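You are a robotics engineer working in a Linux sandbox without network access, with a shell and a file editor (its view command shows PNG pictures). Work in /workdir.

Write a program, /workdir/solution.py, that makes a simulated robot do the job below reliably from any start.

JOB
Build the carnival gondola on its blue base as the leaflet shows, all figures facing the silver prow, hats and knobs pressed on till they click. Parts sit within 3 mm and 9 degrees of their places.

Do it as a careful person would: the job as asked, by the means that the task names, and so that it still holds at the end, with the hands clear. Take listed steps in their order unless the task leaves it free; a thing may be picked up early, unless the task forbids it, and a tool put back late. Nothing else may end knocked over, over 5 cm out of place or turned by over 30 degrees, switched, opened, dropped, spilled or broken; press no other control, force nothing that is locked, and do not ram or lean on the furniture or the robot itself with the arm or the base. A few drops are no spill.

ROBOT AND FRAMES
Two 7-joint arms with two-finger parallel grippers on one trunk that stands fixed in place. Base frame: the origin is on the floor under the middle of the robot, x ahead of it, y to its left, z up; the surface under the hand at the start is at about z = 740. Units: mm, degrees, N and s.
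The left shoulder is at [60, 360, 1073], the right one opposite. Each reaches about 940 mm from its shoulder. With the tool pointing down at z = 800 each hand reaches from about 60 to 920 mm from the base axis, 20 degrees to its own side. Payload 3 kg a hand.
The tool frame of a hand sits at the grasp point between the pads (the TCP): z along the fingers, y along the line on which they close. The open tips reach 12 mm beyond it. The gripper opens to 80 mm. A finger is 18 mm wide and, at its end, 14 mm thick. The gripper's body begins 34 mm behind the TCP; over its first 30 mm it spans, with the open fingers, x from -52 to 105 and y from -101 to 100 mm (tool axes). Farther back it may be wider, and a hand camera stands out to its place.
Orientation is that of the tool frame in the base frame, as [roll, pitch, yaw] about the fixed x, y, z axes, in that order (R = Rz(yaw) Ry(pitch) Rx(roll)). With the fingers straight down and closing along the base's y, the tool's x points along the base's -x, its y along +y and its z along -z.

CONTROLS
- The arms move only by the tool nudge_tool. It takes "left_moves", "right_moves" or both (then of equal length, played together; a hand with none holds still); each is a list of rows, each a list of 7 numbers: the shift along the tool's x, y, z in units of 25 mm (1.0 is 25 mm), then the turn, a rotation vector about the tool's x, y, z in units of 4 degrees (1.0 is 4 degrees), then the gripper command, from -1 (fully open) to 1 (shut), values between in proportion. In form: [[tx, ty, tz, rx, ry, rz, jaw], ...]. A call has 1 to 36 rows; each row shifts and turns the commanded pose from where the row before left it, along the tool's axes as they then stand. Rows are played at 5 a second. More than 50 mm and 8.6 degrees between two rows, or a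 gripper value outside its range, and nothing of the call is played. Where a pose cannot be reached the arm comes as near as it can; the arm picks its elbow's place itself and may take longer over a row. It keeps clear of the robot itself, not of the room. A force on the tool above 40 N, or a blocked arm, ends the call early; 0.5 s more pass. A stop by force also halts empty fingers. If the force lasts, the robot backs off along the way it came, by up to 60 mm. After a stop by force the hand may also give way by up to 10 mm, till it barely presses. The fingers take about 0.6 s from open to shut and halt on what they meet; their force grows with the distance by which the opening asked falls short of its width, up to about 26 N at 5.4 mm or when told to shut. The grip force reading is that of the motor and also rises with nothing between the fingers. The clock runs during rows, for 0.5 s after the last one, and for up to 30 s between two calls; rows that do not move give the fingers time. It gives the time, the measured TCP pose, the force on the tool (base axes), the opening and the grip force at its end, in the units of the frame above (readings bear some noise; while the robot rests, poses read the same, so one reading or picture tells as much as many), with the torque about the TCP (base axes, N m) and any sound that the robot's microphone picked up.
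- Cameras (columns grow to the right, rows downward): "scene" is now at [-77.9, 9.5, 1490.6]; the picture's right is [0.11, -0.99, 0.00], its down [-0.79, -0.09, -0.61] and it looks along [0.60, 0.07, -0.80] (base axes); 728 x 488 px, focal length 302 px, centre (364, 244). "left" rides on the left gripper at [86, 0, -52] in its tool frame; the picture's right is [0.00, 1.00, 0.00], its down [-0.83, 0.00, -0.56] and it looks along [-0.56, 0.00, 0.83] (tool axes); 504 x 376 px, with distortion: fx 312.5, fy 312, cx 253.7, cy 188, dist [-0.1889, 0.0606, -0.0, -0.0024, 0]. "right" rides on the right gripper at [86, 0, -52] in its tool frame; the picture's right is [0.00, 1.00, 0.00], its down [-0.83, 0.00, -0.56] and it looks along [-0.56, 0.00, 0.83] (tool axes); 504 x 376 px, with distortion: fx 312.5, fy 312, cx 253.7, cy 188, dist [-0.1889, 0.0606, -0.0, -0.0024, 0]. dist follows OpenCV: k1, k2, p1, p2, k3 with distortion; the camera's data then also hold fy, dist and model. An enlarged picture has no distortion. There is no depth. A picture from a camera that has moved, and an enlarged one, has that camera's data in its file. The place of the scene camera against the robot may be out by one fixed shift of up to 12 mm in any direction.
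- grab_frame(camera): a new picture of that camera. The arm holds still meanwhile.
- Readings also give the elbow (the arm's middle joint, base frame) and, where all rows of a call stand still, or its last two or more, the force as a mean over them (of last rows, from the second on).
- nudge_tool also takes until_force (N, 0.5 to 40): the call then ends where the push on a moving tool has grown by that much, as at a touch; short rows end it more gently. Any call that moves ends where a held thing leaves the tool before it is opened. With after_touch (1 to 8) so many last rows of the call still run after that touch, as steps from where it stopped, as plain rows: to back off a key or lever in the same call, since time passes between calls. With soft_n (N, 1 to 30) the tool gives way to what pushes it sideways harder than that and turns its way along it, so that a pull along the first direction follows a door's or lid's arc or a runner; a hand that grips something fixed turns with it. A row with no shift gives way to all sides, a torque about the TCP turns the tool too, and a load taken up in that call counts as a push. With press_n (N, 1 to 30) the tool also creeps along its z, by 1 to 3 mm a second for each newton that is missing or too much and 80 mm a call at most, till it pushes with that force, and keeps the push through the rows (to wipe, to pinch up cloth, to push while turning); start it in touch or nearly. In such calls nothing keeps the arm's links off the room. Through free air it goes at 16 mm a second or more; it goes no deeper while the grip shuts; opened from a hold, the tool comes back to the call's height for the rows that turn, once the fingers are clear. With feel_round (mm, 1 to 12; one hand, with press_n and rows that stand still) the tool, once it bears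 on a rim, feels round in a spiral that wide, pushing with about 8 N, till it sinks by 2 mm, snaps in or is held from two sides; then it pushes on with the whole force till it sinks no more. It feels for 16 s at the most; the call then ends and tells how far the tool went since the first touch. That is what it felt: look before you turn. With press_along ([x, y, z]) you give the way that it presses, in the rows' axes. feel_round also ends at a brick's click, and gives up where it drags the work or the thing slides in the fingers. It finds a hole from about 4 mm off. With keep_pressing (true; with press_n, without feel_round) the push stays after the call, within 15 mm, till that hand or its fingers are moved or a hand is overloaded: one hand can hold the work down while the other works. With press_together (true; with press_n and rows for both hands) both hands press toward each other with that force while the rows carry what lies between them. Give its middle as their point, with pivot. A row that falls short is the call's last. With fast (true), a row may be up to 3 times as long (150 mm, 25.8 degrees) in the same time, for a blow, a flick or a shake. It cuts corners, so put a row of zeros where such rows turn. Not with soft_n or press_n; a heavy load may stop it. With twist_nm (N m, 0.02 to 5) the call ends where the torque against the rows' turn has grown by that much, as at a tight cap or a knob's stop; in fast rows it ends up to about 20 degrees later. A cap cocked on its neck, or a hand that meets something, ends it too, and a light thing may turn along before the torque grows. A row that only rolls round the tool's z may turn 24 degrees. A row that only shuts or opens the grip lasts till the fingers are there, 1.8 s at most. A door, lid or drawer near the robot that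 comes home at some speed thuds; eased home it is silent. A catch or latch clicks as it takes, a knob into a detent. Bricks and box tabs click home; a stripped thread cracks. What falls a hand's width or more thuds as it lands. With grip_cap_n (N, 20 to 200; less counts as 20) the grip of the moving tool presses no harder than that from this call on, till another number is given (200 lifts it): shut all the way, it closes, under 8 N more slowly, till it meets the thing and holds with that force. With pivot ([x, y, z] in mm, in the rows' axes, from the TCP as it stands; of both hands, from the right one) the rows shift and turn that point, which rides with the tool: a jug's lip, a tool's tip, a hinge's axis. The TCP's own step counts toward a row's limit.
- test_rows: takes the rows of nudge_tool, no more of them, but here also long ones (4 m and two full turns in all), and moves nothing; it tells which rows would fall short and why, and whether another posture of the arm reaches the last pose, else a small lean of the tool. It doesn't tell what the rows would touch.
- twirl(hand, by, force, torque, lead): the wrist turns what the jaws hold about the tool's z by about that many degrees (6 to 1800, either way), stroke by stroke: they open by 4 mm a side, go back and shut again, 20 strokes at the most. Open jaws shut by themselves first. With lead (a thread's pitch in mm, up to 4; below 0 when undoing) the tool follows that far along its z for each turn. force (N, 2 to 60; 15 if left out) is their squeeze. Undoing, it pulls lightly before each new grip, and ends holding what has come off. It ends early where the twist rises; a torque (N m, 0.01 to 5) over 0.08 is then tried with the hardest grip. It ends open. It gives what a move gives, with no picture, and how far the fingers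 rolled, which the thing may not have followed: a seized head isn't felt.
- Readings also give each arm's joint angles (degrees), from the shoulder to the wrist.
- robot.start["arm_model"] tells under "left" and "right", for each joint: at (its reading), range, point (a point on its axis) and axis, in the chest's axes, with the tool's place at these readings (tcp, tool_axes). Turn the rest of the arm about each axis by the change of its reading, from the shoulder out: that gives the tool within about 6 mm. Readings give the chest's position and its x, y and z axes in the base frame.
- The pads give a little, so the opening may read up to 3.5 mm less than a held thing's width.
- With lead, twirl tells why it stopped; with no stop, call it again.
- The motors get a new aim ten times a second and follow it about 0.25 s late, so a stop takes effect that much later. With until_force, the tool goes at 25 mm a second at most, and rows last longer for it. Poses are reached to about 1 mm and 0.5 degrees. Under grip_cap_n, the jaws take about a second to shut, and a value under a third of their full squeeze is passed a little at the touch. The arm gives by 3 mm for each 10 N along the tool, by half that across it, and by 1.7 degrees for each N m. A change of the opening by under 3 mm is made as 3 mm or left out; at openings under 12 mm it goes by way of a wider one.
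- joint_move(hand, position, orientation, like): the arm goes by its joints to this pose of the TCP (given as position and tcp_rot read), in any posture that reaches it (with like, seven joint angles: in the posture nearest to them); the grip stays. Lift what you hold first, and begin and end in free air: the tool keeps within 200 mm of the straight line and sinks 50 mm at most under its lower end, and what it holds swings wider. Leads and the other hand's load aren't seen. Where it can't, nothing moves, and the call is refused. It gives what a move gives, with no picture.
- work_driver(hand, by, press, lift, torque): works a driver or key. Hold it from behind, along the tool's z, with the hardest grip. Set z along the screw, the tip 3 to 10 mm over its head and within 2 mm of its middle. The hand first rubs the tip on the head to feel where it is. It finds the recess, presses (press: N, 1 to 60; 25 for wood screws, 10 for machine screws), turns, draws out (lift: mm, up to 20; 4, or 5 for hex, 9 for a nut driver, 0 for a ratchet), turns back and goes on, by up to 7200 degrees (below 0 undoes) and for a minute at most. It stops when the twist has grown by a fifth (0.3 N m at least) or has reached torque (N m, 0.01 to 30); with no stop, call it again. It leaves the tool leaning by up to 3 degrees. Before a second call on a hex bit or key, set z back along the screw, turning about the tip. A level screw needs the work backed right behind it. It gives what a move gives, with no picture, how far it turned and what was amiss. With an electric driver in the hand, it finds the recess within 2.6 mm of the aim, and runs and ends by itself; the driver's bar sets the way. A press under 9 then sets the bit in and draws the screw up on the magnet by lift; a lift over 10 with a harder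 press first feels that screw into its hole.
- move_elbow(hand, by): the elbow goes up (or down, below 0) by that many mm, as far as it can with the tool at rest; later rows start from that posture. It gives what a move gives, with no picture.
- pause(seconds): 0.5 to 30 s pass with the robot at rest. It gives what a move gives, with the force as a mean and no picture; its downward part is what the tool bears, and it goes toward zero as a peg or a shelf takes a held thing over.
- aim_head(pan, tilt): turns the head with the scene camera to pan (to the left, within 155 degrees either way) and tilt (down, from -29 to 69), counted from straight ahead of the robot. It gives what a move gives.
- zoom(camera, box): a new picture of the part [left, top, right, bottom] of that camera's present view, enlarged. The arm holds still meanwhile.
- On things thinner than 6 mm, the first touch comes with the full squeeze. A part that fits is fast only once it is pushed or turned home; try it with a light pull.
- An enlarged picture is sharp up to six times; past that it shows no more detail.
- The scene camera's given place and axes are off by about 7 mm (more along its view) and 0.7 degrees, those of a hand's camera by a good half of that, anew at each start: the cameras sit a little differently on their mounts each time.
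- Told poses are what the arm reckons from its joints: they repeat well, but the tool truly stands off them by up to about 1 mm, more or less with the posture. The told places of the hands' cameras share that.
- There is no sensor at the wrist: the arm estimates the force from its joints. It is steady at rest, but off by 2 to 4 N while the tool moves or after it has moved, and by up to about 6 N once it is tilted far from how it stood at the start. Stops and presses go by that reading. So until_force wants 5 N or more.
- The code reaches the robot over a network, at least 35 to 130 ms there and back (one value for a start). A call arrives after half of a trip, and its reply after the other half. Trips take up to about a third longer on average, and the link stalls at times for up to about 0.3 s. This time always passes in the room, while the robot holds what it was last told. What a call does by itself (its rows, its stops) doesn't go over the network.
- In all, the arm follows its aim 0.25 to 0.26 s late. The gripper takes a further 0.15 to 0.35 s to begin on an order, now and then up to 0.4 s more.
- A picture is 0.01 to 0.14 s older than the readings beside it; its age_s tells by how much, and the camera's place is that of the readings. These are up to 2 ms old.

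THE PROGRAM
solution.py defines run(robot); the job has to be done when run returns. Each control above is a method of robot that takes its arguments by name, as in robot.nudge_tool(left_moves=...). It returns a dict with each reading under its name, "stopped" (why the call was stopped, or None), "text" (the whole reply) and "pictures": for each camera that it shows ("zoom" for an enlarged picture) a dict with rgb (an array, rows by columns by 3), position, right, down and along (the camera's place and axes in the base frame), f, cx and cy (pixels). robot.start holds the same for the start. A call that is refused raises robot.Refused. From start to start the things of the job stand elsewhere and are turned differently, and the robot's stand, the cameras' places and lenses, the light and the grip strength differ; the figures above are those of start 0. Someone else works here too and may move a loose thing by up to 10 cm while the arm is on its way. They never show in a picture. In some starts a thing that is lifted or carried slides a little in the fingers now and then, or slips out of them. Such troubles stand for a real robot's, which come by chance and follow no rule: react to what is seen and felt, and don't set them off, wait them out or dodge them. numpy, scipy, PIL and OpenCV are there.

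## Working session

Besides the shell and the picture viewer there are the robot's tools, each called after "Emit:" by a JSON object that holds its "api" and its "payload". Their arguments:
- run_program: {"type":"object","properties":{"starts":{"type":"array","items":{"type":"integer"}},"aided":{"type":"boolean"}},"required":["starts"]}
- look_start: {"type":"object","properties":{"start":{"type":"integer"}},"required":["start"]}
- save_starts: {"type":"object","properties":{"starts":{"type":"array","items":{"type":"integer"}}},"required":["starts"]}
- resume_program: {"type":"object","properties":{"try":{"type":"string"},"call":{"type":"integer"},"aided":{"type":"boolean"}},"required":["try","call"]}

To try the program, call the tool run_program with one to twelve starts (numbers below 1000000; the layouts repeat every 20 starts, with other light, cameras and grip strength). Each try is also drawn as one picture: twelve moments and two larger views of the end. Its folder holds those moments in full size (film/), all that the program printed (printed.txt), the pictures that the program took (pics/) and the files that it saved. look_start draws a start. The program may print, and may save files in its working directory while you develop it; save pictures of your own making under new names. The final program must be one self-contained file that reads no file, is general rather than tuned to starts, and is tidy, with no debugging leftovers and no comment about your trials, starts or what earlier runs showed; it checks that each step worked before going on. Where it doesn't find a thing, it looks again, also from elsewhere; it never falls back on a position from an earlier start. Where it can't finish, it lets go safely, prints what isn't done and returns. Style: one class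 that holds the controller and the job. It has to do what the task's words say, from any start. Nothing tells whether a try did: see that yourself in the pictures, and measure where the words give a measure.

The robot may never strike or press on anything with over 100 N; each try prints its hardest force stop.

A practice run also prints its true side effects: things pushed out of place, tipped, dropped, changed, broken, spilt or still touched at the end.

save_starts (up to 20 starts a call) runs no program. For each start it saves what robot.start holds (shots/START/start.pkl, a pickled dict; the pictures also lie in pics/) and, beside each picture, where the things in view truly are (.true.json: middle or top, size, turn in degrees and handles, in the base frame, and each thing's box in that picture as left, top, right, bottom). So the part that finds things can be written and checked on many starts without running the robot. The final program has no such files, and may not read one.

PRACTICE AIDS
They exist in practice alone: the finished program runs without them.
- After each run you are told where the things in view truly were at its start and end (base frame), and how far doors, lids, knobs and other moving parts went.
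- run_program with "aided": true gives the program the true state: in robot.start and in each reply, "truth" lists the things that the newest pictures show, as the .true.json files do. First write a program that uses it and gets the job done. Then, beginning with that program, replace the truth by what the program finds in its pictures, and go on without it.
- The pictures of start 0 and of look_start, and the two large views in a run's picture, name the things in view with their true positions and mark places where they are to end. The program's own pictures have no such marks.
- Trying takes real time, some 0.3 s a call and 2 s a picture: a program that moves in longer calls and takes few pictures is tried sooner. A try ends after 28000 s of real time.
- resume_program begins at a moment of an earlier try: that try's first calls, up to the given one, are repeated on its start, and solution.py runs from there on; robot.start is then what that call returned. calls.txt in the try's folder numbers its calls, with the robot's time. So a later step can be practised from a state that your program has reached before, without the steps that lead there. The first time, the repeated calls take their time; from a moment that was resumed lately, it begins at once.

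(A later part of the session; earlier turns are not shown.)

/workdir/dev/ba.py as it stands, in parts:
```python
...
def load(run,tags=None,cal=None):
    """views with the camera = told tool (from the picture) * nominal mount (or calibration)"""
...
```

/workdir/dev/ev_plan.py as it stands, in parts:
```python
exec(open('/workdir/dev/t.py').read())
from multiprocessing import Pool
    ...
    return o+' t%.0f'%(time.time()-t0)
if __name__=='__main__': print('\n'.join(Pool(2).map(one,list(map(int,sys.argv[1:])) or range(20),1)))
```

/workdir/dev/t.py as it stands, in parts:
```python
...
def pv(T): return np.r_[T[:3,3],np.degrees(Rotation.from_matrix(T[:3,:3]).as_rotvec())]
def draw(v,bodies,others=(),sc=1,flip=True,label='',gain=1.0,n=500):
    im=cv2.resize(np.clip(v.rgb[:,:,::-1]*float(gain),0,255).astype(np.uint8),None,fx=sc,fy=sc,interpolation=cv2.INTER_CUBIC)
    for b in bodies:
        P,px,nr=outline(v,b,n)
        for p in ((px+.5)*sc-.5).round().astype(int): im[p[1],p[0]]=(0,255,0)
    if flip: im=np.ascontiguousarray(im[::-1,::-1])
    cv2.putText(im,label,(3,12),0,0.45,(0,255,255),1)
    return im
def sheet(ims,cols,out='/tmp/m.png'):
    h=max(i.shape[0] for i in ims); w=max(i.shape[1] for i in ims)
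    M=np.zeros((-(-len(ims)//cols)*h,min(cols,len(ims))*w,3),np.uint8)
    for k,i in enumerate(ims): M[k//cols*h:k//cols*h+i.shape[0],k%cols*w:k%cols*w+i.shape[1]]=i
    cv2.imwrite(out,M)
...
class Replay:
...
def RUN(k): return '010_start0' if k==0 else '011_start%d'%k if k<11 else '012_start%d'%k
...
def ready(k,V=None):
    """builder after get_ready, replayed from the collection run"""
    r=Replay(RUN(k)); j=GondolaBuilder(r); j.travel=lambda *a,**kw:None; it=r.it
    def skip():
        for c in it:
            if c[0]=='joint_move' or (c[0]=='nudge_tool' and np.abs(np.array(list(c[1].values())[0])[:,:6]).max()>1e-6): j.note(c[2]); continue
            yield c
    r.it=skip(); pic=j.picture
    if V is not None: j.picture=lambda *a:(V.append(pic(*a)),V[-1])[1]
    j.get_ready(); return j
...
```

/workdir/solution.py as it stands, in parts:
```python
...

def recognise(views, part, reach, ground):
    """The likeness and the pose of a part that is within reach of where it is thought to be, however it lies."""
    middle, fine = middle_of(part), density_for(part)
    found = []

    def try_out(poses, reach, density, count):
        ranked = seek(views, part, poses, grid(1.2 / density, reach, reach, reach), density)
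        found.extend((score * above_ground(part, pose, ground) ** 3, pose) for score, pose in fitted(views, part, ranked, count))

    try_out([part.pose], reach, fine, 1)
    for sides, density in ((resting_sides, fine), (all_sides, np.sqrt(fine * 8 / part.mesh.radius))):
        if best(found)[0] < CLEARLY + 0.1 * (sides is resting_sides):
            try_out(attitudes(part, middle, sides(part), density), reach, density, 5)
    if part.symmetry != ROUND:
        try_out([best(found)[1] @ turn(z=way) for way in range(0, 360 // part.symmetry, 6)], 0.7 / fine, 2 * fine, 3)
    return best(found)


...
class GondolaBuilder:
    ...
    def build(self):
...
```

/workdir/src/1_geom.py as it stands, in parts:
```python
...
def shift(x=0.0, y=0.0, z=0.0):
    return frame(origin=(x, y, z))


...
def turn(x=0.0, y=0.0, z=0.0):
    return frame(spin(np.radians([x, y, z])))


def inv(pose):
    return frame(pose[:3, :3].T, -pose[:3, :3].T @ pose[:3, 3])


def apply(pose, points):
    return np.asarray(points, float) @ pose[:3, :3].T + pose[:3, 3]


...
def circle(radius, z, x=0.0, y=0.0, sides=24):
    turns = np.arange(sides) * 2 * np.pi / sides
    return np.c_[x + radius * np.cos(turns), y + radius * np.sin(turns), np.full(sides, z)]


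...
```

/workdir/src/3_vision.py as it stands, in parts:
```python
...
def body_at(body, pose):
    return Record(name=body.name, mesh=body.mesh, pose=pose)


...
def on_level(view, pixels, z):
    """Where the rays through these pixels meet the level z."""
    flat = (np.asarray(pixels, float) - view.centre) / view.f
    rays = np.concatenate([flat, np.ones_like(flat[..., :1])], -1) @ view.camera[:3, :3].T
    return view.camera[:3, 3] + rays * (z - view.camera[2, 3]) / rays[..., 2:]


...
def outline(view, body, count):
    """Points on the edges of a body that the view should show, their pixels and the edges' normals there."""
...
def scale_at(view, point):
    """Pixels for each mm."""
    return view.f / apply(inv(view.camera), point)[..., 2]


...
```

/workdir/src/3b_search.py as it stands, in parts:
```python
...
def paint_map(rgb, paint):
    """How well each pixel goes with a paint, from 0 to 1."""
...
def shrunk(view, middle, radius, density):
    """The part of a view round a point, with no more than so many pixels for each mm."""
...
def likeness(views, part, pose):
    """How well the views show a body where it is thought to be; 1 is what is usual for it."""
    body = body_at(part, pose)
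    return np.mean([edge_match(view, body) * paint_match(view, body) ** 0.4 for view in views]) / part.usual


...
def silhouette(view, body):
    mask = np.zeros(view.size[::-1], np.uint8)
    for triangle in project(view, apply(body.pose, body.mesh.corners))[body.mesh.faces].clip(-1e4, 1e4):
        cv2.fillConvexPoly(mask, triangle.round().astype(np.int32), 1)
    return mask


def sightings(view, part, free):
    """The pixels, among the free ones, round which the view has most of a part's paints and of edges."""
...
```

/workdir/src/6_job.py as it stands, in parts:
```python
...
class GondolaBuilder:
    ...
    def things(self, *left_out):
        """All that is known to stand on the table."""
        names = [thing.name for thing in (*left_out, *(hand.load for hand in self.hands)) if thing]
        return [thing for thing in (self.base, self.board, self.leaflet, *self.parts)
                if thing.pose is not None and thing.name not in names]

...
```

View /tmp/m.png

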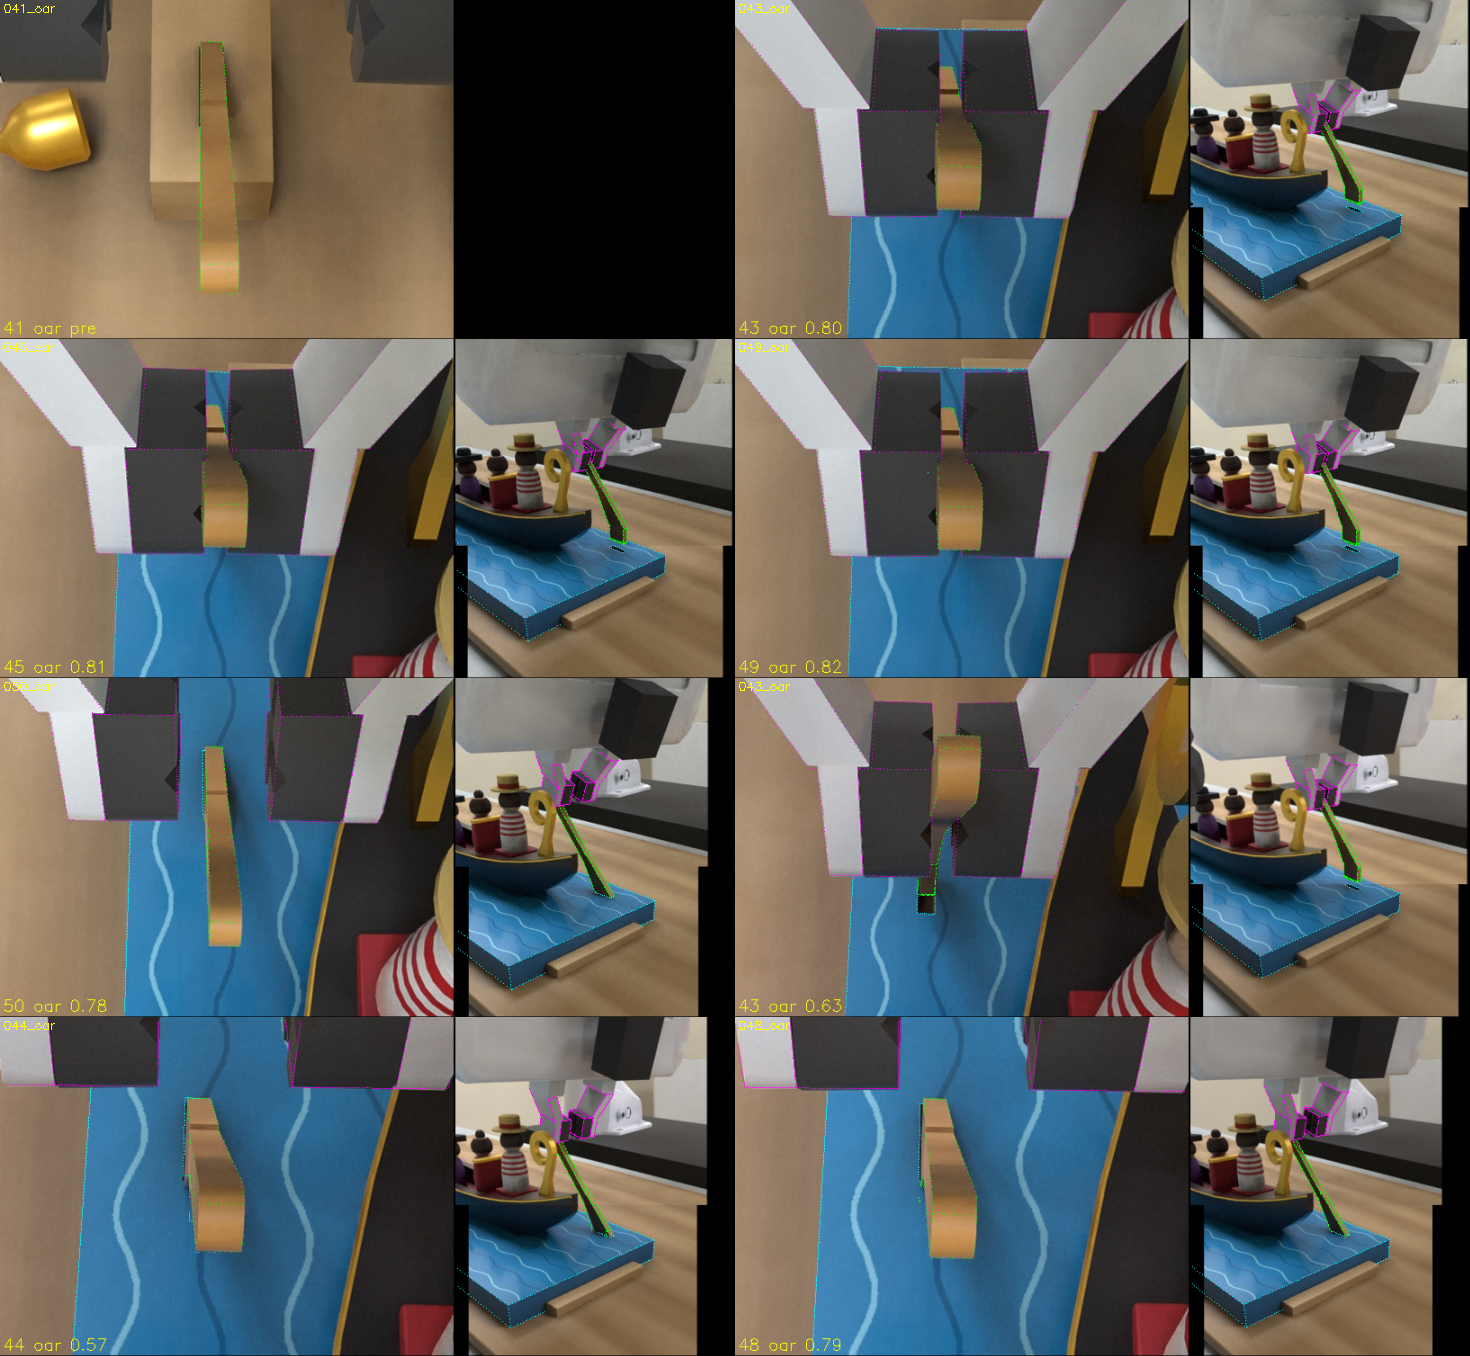

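```bash
cd /workdir && rm runs/014_start*/sol.py && cat > dev/rp.py <<'E'
"""python dev/rp.py RUN : replays a run with its own solution.py; pickles the arguments of spot/recognise/plan/size_up to /tmp/snap/RUN/"""
import os,sys,pickle,copy,shutil
os.environ['OMP_NUM_THREADS']=os.environ['OPENBLAS_NUM_THREADS']='1'
exec(open('/workdir/dev/t.py').read())
run=sys.argv[1]; out='/tmp/snap/'+run; shutil.rmtree(out,ignore_errors=True); os.makedirs(out); os.chdir(out)
G={'__name__':'sol'}; exec(compile(open('/workdir/runs/%s/solution.py'%run).read(),'sol','exec'),G); G['SHOW']=lambda *a:None
r=Replay(run); j=G['GondolaBuilder'](r)
def state(): return {k:v for k,v in j.__dict__.items() if k!='robot' and not callable(v)}
def hook(name,f):
    def g(*a):
        nm=[getattr(x,'name') for x in a if isinstance(getattr(x,'name',0),str)]
        pickle.dump((state(),a),open('%04d_%s_%s.pkl'%(r.n,name,(nm+[''])[0].replace(' ','')),'wb')); return f(*a)
    return g
for n in sys.argv[2:] or ['spot','recognise']:
    if n in G: G[n]=hook(n,G[n])
    else: setattr(j,n,hook(n,getattr(j,n)))
so=sys.stdout; sys.stdout=open('log.txt','w')
try: j.build()
except End as e: print(e,file=so)
E
cat >> dev/t.py <<'E'
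def snap(path):
    st,a=pickle.load(open(path,'rb')); j=GondolaBuilder.__new__(GondolaBuilder); j.__dict__.update(st); j.robot=Record(n=0,Refused=Replay.Refused); return j,a
E
(time python dev/rp.py 014_start7 spot recognise plan_regrip) 2>&1 | tail -5 & (python dev/rp.py 014_start2 recognise plan_regrip) 2>&1 | tail; wait; ls /tmp/snap/*; du -sh /tmp/snap
```

```text
real	3m20.059s
user	3m11.890s
sys	0m6.990s
/tmp/snap/014_start2:
0060_recognise_hull.pkl
0072_recognise_redpole.pkl
0081_recognise_bluepole.pkl
0091_recognise_oar.pkl
0097_recognise_comb.pkl
0113_recognise_curl.pkl
0113_recognise_seat.pkl
0117_recognise_lady.pkl
0122_recognise_gondolier.pkl
0130_recognise_blackhat.pkl
0130_recognise_gentleman.pkl
0130_recognise_lantern.pkl
0133_recognise_firstknob.pkl
0133_recognise_strawhat.pkl
0139_recognise_secondknob.pkl
0439_plan_regrip_blackhat.pkl
0446_plan_regrip_blackhat.pkl
0446_recognise_blackhat.pkl
0453_recognise_blackhat.pkl
0624_plan_regrip_firstknob.pkl
0632_recognise_firstknob.pkl
0681_recognise_secondknob.pkl
0688_recognise_secondknob.pkl
0706_recognise_secondknob.pkl
log.txt
show

/tmp/snap/014_start7:
0047_spot_.pkl
0057_recognise_hull.pkl
0069_recognise_redpole.pkl
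0077_recognise_bluepole.pkl
0090_recognise_comb.pkl
0090_recognise_oar.pkl
0106_recognise_curl.pkl
0106_recognise_seat.pkl
0112_recognise_lady.pkl
0116_recognise_gentleman.pkl
0116_recognise_lantern.pkl
0119_recognise_blackhat.pkl
0119_recognise_firstknob.pkl
0119_recognise_strawhat.pkl
0125_spot_.pkl
0131_spot_.pkl
0137_spot_.pkl
0143_spot_.pkl
0149_spot_.pkl
0155_spot_.pkl
0161_spot_.pkl
0167_spot_.pkl
0342_spot_.pkl
0348_spot_.pkl
0354_spot_.pkl
0360_spot_.pkl
0366_spot_.pkl
0372_spot_.pkl
0378_spot_.pkl
0384_spot_.pkl
0392_spot_.pkl
0400_spot_.pkl
0408_recognise_gondolier.pkl
0543_plan_regrip_blackhat.pkl
0549_plan_regrip_blackhat.pkl
0549_recognise_blackhat.pkl
0555_recognise_blackhat.pkl
0638_recognise_oar.pkl
0644_recognise_oar.pkl
0739_plan_regrip_firstknob.pkl
0746_plan_regrip_firstknob.pkl
0746_recognise_firstknob.pkl
0752_plan_regrip_firstknob.pkl
0752_recognise_firstknob.pkl
0763_spot_.pkl
0769_plan_regrip_secondknob.pkl
0769_recognise_secondknob.pkl
0777_plan_regrip_secondknob.pkl
0777_recognise_secondknob.pkl
0783_plan_regrip_secondknob.pkl
0783_recognise_secondknob.pkl
log.txt
show
12G	/tmp/snap
```

```bash
cd /workdir && export OMP_NUM_THREADS=1 OPENBLAS_NUM_THREADS=1 && python - <<'E'
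exec(open('dev/t.py').read())
ims=[]
for n in (125,131,137,143,149,155,161,167):
    j,(v,parts)=snap('/tmp/snap/014_start7/%04d_spot_.pkl'%n)
    g=body_at(j.parts[5],shift(534.25,294.86,751.5)@turn(z=180)); k=body_at(j.parts[14],shift(552.5,-283.6,757.8)@turn(.5,-102,-84.4))
    v2=shrunk(v, on_level(v, v.size / 2, j.table), 600, 1.4)
    print(n,v.size,v2.size,scale_at(v,on_level(v, v.size / 2, j.table)),likeness([v2],j.parts[5],g.pose),likeness([v2],j.parts[14],k.pose))
    ims.append(draw(v2,[g,k],sc=min(460/v2.size[0],400/v2.size[1]),label=str(n)))
sheet(ims,4)
E
```

```text
125 [924 642] [917 637] 1.4108550485594593 0.0 0.3275330827234939
131 [924 642] [918 638] 1.4098475266679673 0.0 0.3285067923541798
137 [921 663] [915 659] 1.408738837331494 0.0 0.3791240522309119
143 [922 658] [916 654] 1.4092060004789841 0.0 0.14283523018857605
149 [921 663] [917 660] 1.4068554225762253 0.5228742272939387 0.0
155 [924 646] [917 641] 1.4100250605477471 0.46590956273642453 0.0
161 [921 663] [917 660] 1.4060379164247532 0.5127584809758847 0.0
167 [922 655] [918 652] 1.406098432381437 0.4924598626330185 0.0
```

View /tmp/m.png

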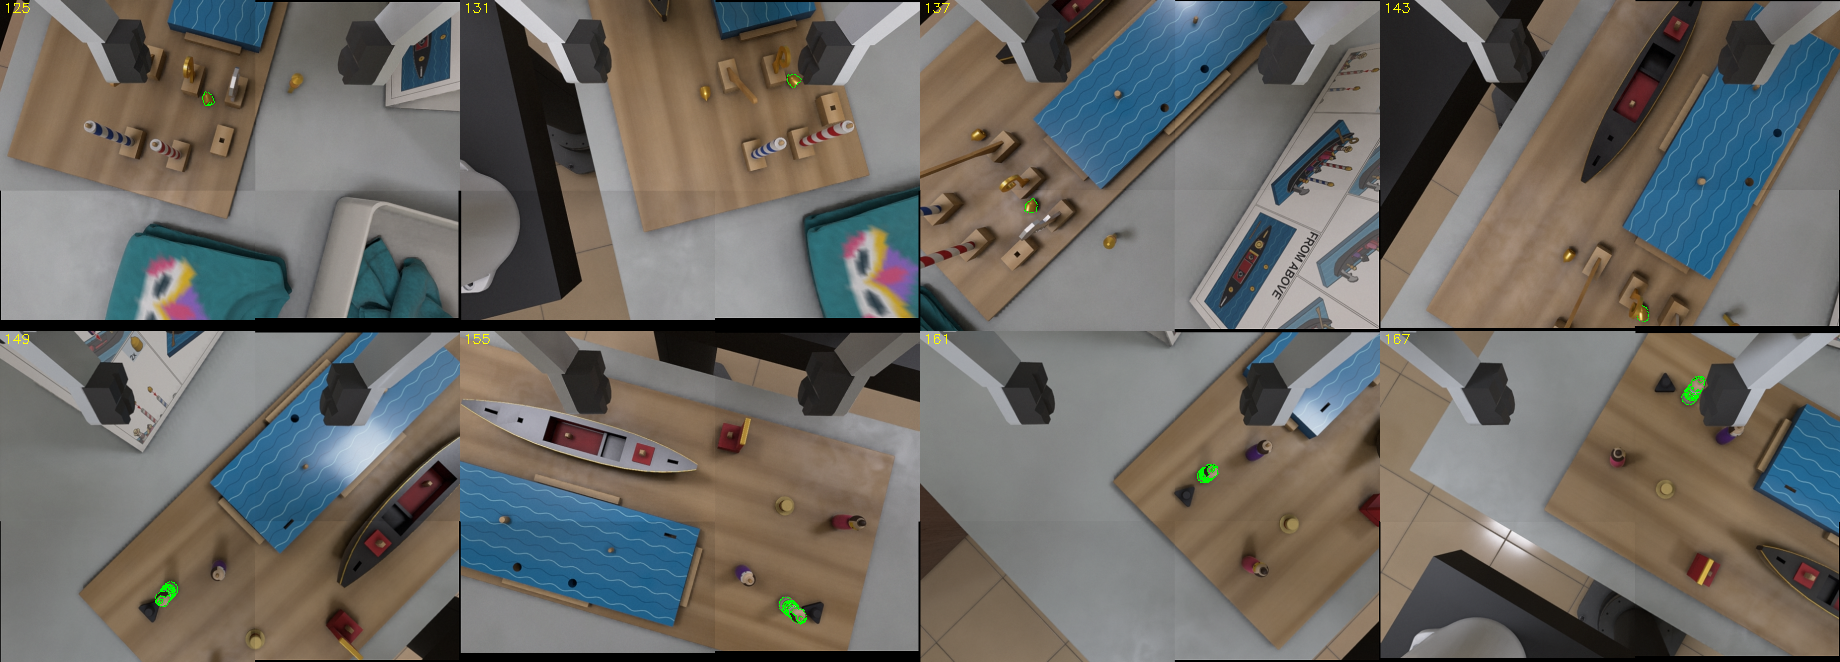

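```bash
cd /workdir && export OMP_NUM_THREADS=1 OPENBLAS_NUM_THREADS=1 && cat > /tmp/a.py <<'E'
exec(open('dev/t.py').read())
ims=[]
for n,pi in ((125,14),(137,14),(149,5),(161,5)):
    j,(v,parts)=snap('/tmp/snap/014_start7/%04d_spot_.pkl'%n)
    part=j.parts[pi]
    view = shrunk(v, on_level(v, v.size / 2, j.table), 600, 1.4)
    x, y, _ = apply(inv(j.base.pose), on_level(view, np.indices(view.size).T, j.table + 15)).T
    area = ((x > -520) & (x < 440) & (y > -290) & (y < 250)).T
    plain = np.uint8(paint_map(view.rgb, "water") > 0.5)
    plain[tuple(outline(view, j.board, 20000)[1].round().astype(int).T[::-1])] = 1
    known = [body for body in view.scene if isinstance(body.name,tuple)] + j.things(j.base, j.board)
    taken = cv2.dilate(np.max([plain] + [silhouette(view, body) for body in known], 0), np.ones((5, 5)))
    free=area>taken
    im=np.clip(view.rgb[:,:,::-1]*np.where(free,1.4,.6)[...,None],0,255).astype(np.uint8).copy()
    for k,p in enumerate(sightings(view,part,free)): cv2.circle(im,p,18,(0,255,0)); cv2.putText(im,str(k),(p[0]+18,p[1]),0,.6,(0,255,0))
    ims.append(im)
sheet(ims,2)
E
python /tmp/a.py
```

```text
(no output)
```

View /tmp/m.png

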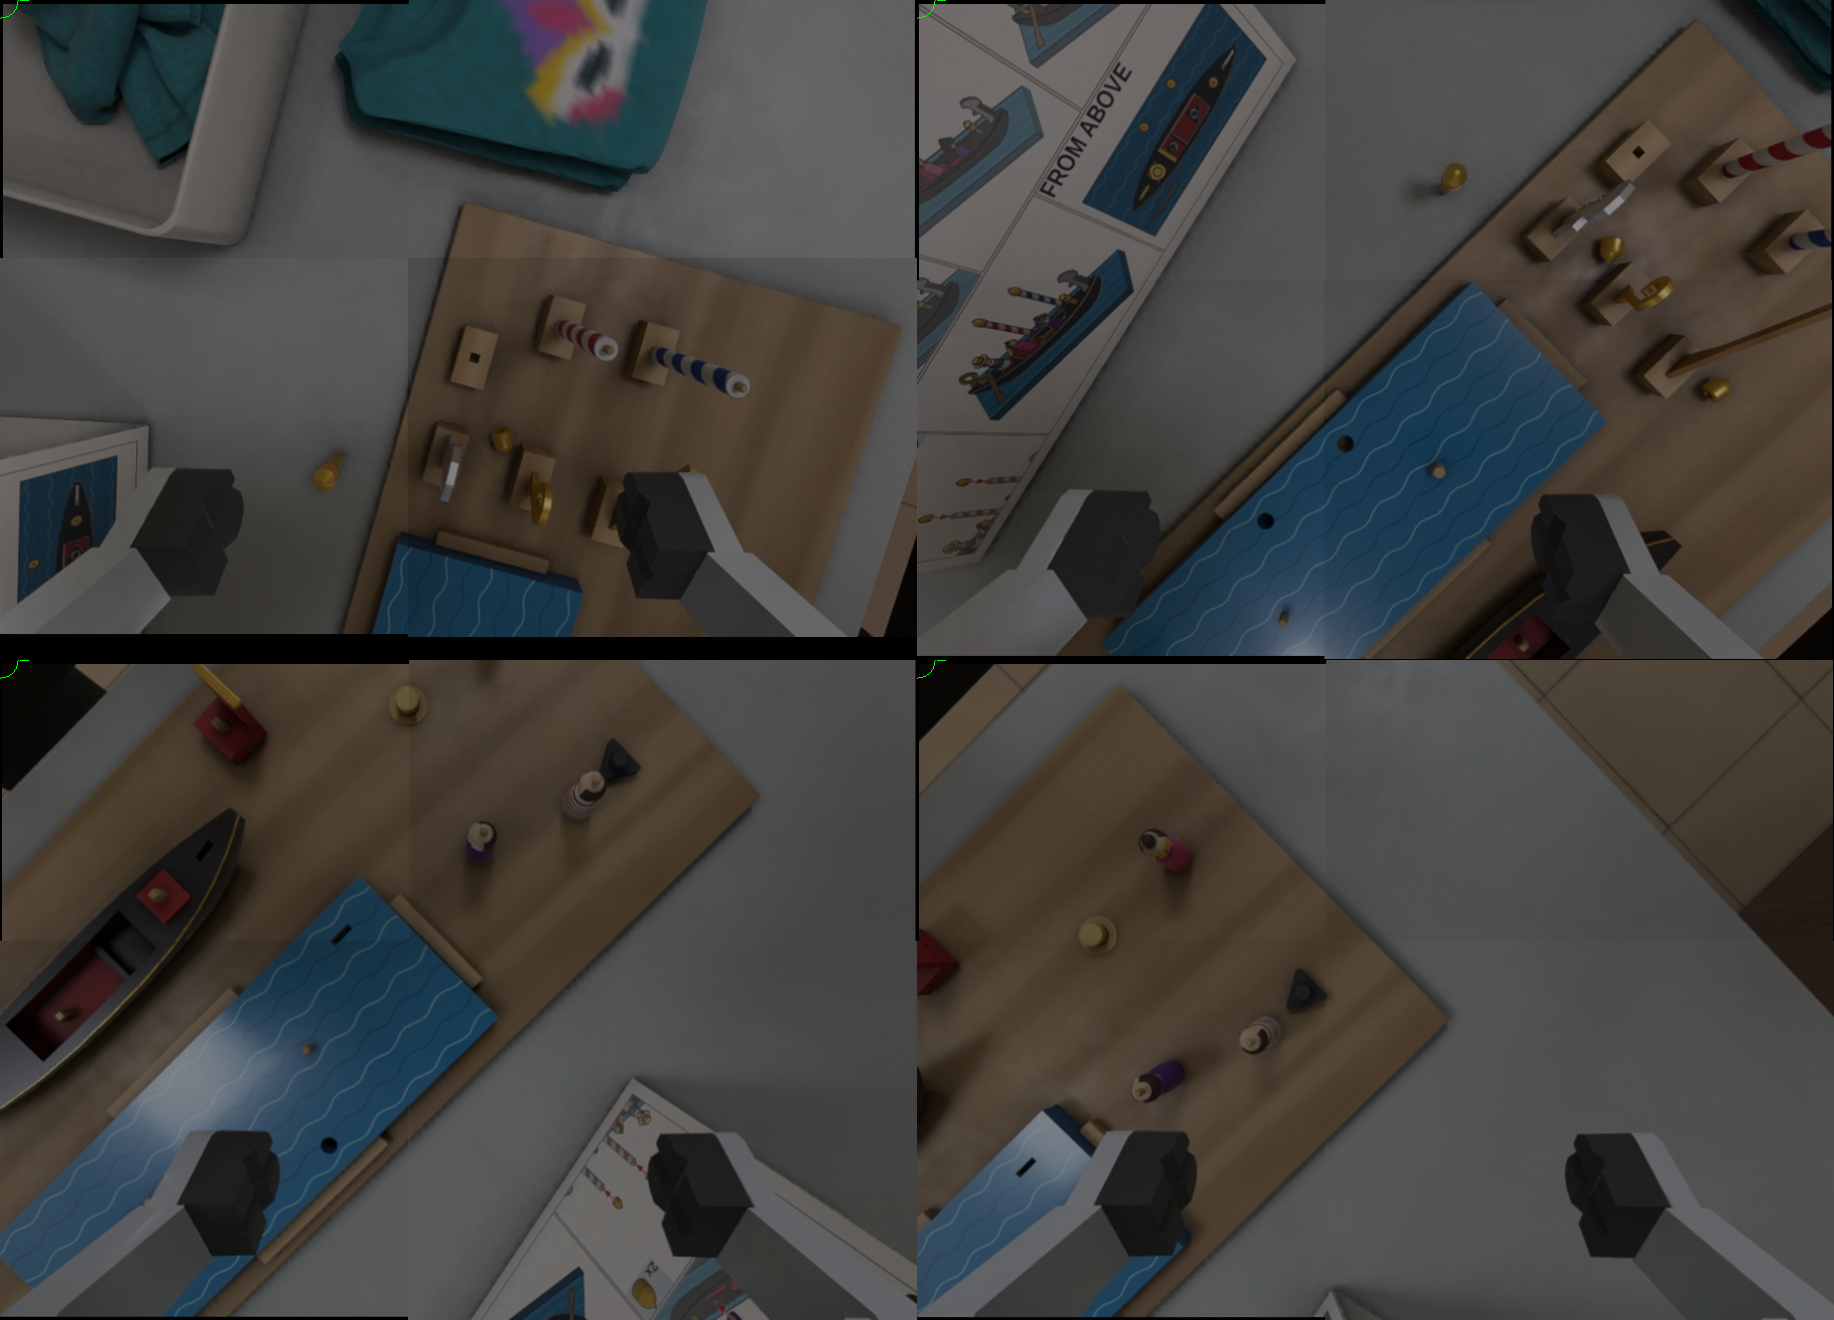

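```bash
cd /workdir && export OMP_NUM_THREADS=1 OPENBLAS_NUM_THREADS=1 && python - <<'E'
import json
for t in json.load(open('/workdir/shots/2/pics/000_scene.true.json')): print(t['name'],t['centre'],t['size'],t['foot_top_z'])
for k in range(20):
    d=json.load(open('/workdir/shots/%d/pics/000_scene.true.json'%k)); b=[t for t in d if t['name']=='canal base'][0]['centre']
    print(k,b,[(t['centre'][0]-b[0],t['centre'][1]-b[1],t['yaw']) for t in d if t['name'] in('black hat',)],[(t['name'],t['centre'],t['size']) for t in d if 'shirt' in t['name'] or 'bin' in t['name']],end=' | ')
exec(open('dev/t.py').read())
j,(views,part,*_)=snap('/tmp/snap/014_start2/0130_recognise_blackhat.pkl')
ims=[draw(v,[],gain=2.5) for v in views]
j,(views,part,*_)=snap('/tmp/snap/014_start2/0453_recognise_blackhat.pkl')
ims+=[draw(v,[body_at(part,shift(533.09,332.18,752.74)@turn(z=150))],gain=2.5) for v in views[:1]]
a=np.hstack(ims)
b=np.hstack([cv2.imread(f) for f in sorted(glob.glob('runs/014_start2/show/*hat*'))[2::4]])
sheet([a,b],1)
E
```

```text
Traceback (most recent call last):
  File "<stdin>", line 2, in <module>
TypeError: string indices must be integers, not 'str'
```

View /tmp/m.png

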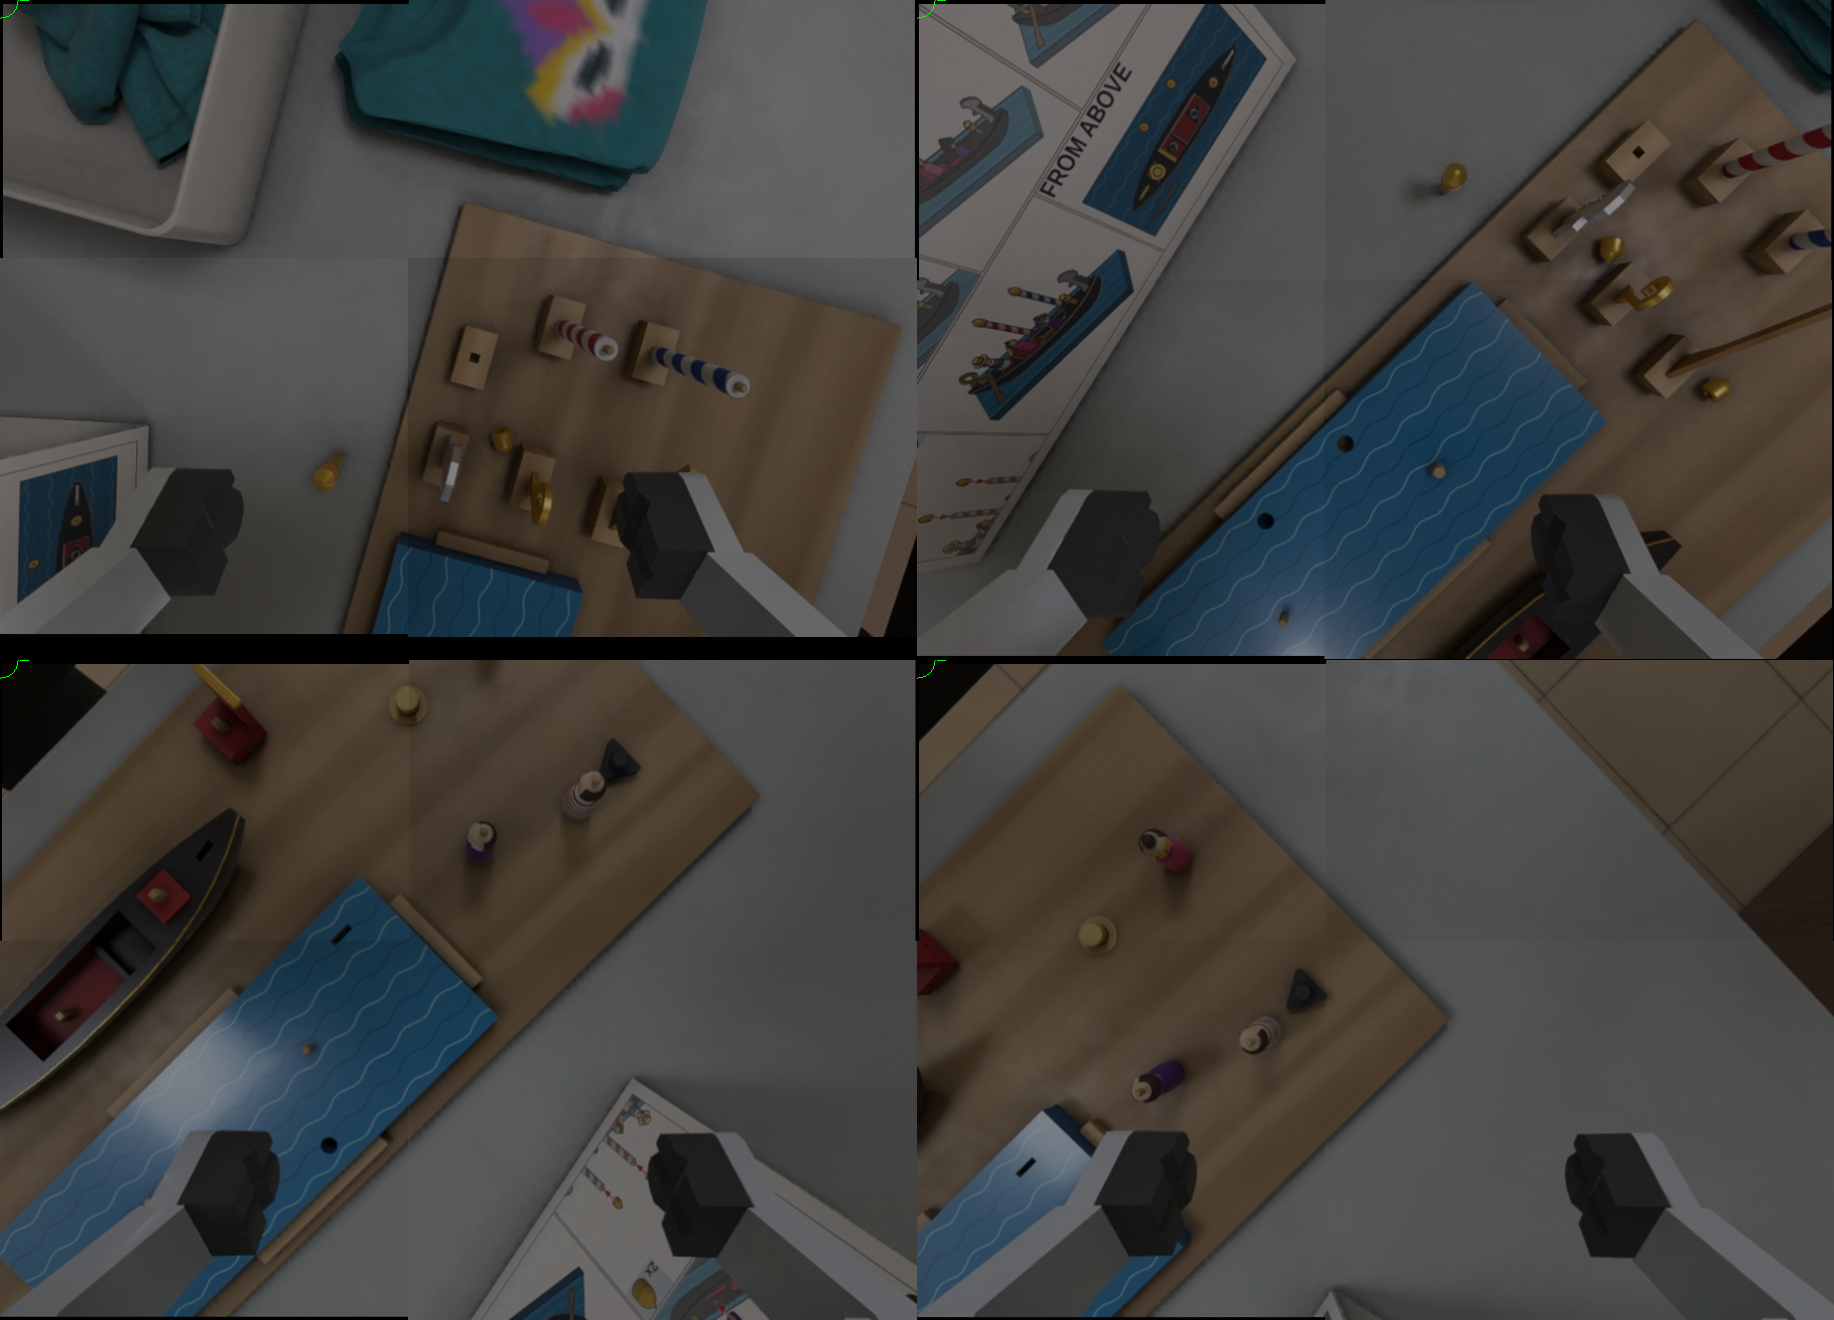

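```bash
cd /workdir && export OMP_NUM_THREADS=1 OPENBLAS_NUM_THREADS=1 && rm -f /tmp/m.png; python - <<'E'
import json
for t in json.load(open('/workdir/shots/2/pics/000_scene.true.json'))['things']: print(t['name'],t['centre'],t['size'],t['foot_top_z'])
for k in range(20):
    d=json.load(open('/workdir/shots/%d/pics/000_scene.true.json'%k))['things']; b=[t for t in d if t['name']=='canal base'][0]['centre']
    print(k,b[:2],[(t['centre'][0]-b[0],t['centre'][1]-b[1],t['yaw']) for t in d if t['name'] in('black hat',)],end=' | ')
exec(open('dev/t.py').read())
j,(views,part,*_)=snap('/tmp/snap/014_start2/0130_recognise_blackhat.pkl')
ims=[draw(v,[],gain=2.5) for v in views]
j,(views,part,*_)=snap('/tmp/snap/014_start2/0453_recognise_blackhat.pkl')
ims+=[draw(v,[body_at(part,shift(533.09,332.18,752.74)@turn(z=150))],gain=2.5) for v in views[:1]]
a=np.hstack(ims)
b=np.hstack([cv2.imread(f) for f in sorted(glob.glob('runs/014_start2/show/*hat*'))[2::4]])
sheet([a,b],1)
E
```

```text
gondola hull [396.0, -20.0, 773.0] [300.0, 50.0, 43.0] [751.0, 794.0]
red seat [417.0, 293.0, 772.0] [30.0, 34.0, 43.0] [751.0, 794.0]
pink lady figure [435.0, 333.0, 776.0] [20.0, 20.0, 50.0] [751.0, 801.0]
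purple gentleman figure [328.0, 161.0, 776.0] [20.0, 20.0, 50.0] [751.0, 801.0]
striped gondolier figure [339.0, 77.0, 776.0] [20.0, 20.0, 50.0] [751.0, 801.0]
silver prow comb [583.0, -270.0, 793.0] [33.0, 4.0, 76.0] [754.0, 831.0]
gold stern curl [523.0, -261.0, 783.0] [26.0, 4.0, 57.0] [755.0, 812.0]
wooden oar [463.0, -280.0, 797.0] [70.0, 4.0, 86.0] [753.0, 842.0]
little lantern [615.0, -318.0, 775.0] [15.0, 15.0, 48.0] [751.0, 799.0]
red striped pole [533.0, -365.0, 810.0] [11.0, 11.0, 110.0] [755.0, 865.0]
blue striped pole [468.0, -365.0, 810.0] [11.0, 11.0, 110.0] [755.0, 865.0]
straw hat [600.0, 244.0, 756.0] [26.0, 26.0, 10.0] [751.0, 761.0]
black hat [533.0, 329.0, 757.0] [25.0, 28.0, 11.0] [751.0, 762.0]
gold knob [399.0, -363.0, 758.0] [14.0, 14.0, 18.0] [751.0, 765.0]
gold knob [429.0, -255.0, 758.0] [14.0, 14.0, 18.0] [751.0, 765.0]
canal base [533.0, -20.0, 763.0] [350.0, 130.0, 24.0] [751.0, 775.0]
0 [533.0, 30.0] [(0.0, 349.0, -90.0)] | Traceback (most recent call last):
  File "<stdin>", line 4, in <module>
IndexError: list index out of range
```

View /tmp/m.png

```text
The path /tmp/m.png does not exist. Please provide a valid path.
```

```bash
cd /workdir && export OMP_NUM_THREADS=1 OPENBLAS_NUM_THREADS=1 && python - <<'E'
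exec(open('dev/t.py').read())
j,(views,part,*_)=snap('/tmp/snap/014_start2/0130_recognise_blackhat.pkl')
ims=[draw(v,[],gain=2.5) for v in views]
for v in views: print(pv(v.camera))
j,(views,part,*_)=snap('/tmp/snap/014_start2/0453_recognise_blackhat.pkl')
for v in views: print(pv(v.camera))
ims+=[draw(v,[body_at(part,shift(533.09,332.18,752.74)@turn(z=150))],gain=2.5) for v in views[:1]]
a=np.hstack(ims)
b=np.hstack([cv2.imread(f) for f in sorted(glob.glob('runs/014_start2/show/*hat*'))[2::4]])
sheet([a,b],1)
E
```

```text
[518.19 467.06 967.8  138.22 -37.41 -12.96]
[ 610.4   241.03  967.42   92.4  -120.27  -41.5 ]
[583.28 529.45 948.8  141.31 -18.72  -6.5 ]
[531.01 134.66 950.45  -0.58 170.23  57.79]Traceback (most recent call last):
  File "<stdin>", line 8, in <module>
    return _nx.concatenate(arrs, 1, dtype=dtype, casting=casting)
           ~~~~~~~~~~~~~~~^^^^^^^^^^^^^^^^^^^^^^^^^^^^^^^^^^^^^^^
ValueError: all the input array dimensions except for the concatenation axis must match exactly, but along dimension 0, the array at index 0 has size 688 and the array at index 1 has size 684
```

View /tmp/m.png

```text
The path /tmp/m.png does not exist. Please provide a valid path.
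```

```bash
cd /workdir && export OMP_NUM_THREADS=1 OPENBLAS_NUM_THREADS=1 && cat >> dev/t.py <<'E'
def thumb(v,bodies=(),w=460,h=345,**kw): return draw(v,bodies,sc=min(w/v.size[0],h/v.size[1]),**kw)
E
python - <<'E'
exec(open('dev/t.py').read())
j,(views,part,*_)=snap('/tmp/snap/014_start2/0130_recognise_blackhat.pkl')
ims=[thumb(v,[],gain=2.5,w=500,h=500) for v in views]
j,(views,part,*_)=snap('/tmp/snap/014_start2/0453_recognise_blackhat.pkl')
ims+=[thumb(v,[body_at(part,shift(533.09,332.18,752.74)@turn(z=150))],gain=2.5,w=500,h=500) for v in views[:1]]
ims+=[cv2.imread(f)[:,506:] for f in sorted(glob.glob('runs/014_start2/show/*hat*'))[2::4]]
ims+=[cv2.imread(f)[:,:506] for f in sorted(glob.glob('runs/014_start2/show/*hat*'))[6:7]]
sheet(ims,3)
E
```

```text
(no output)
```

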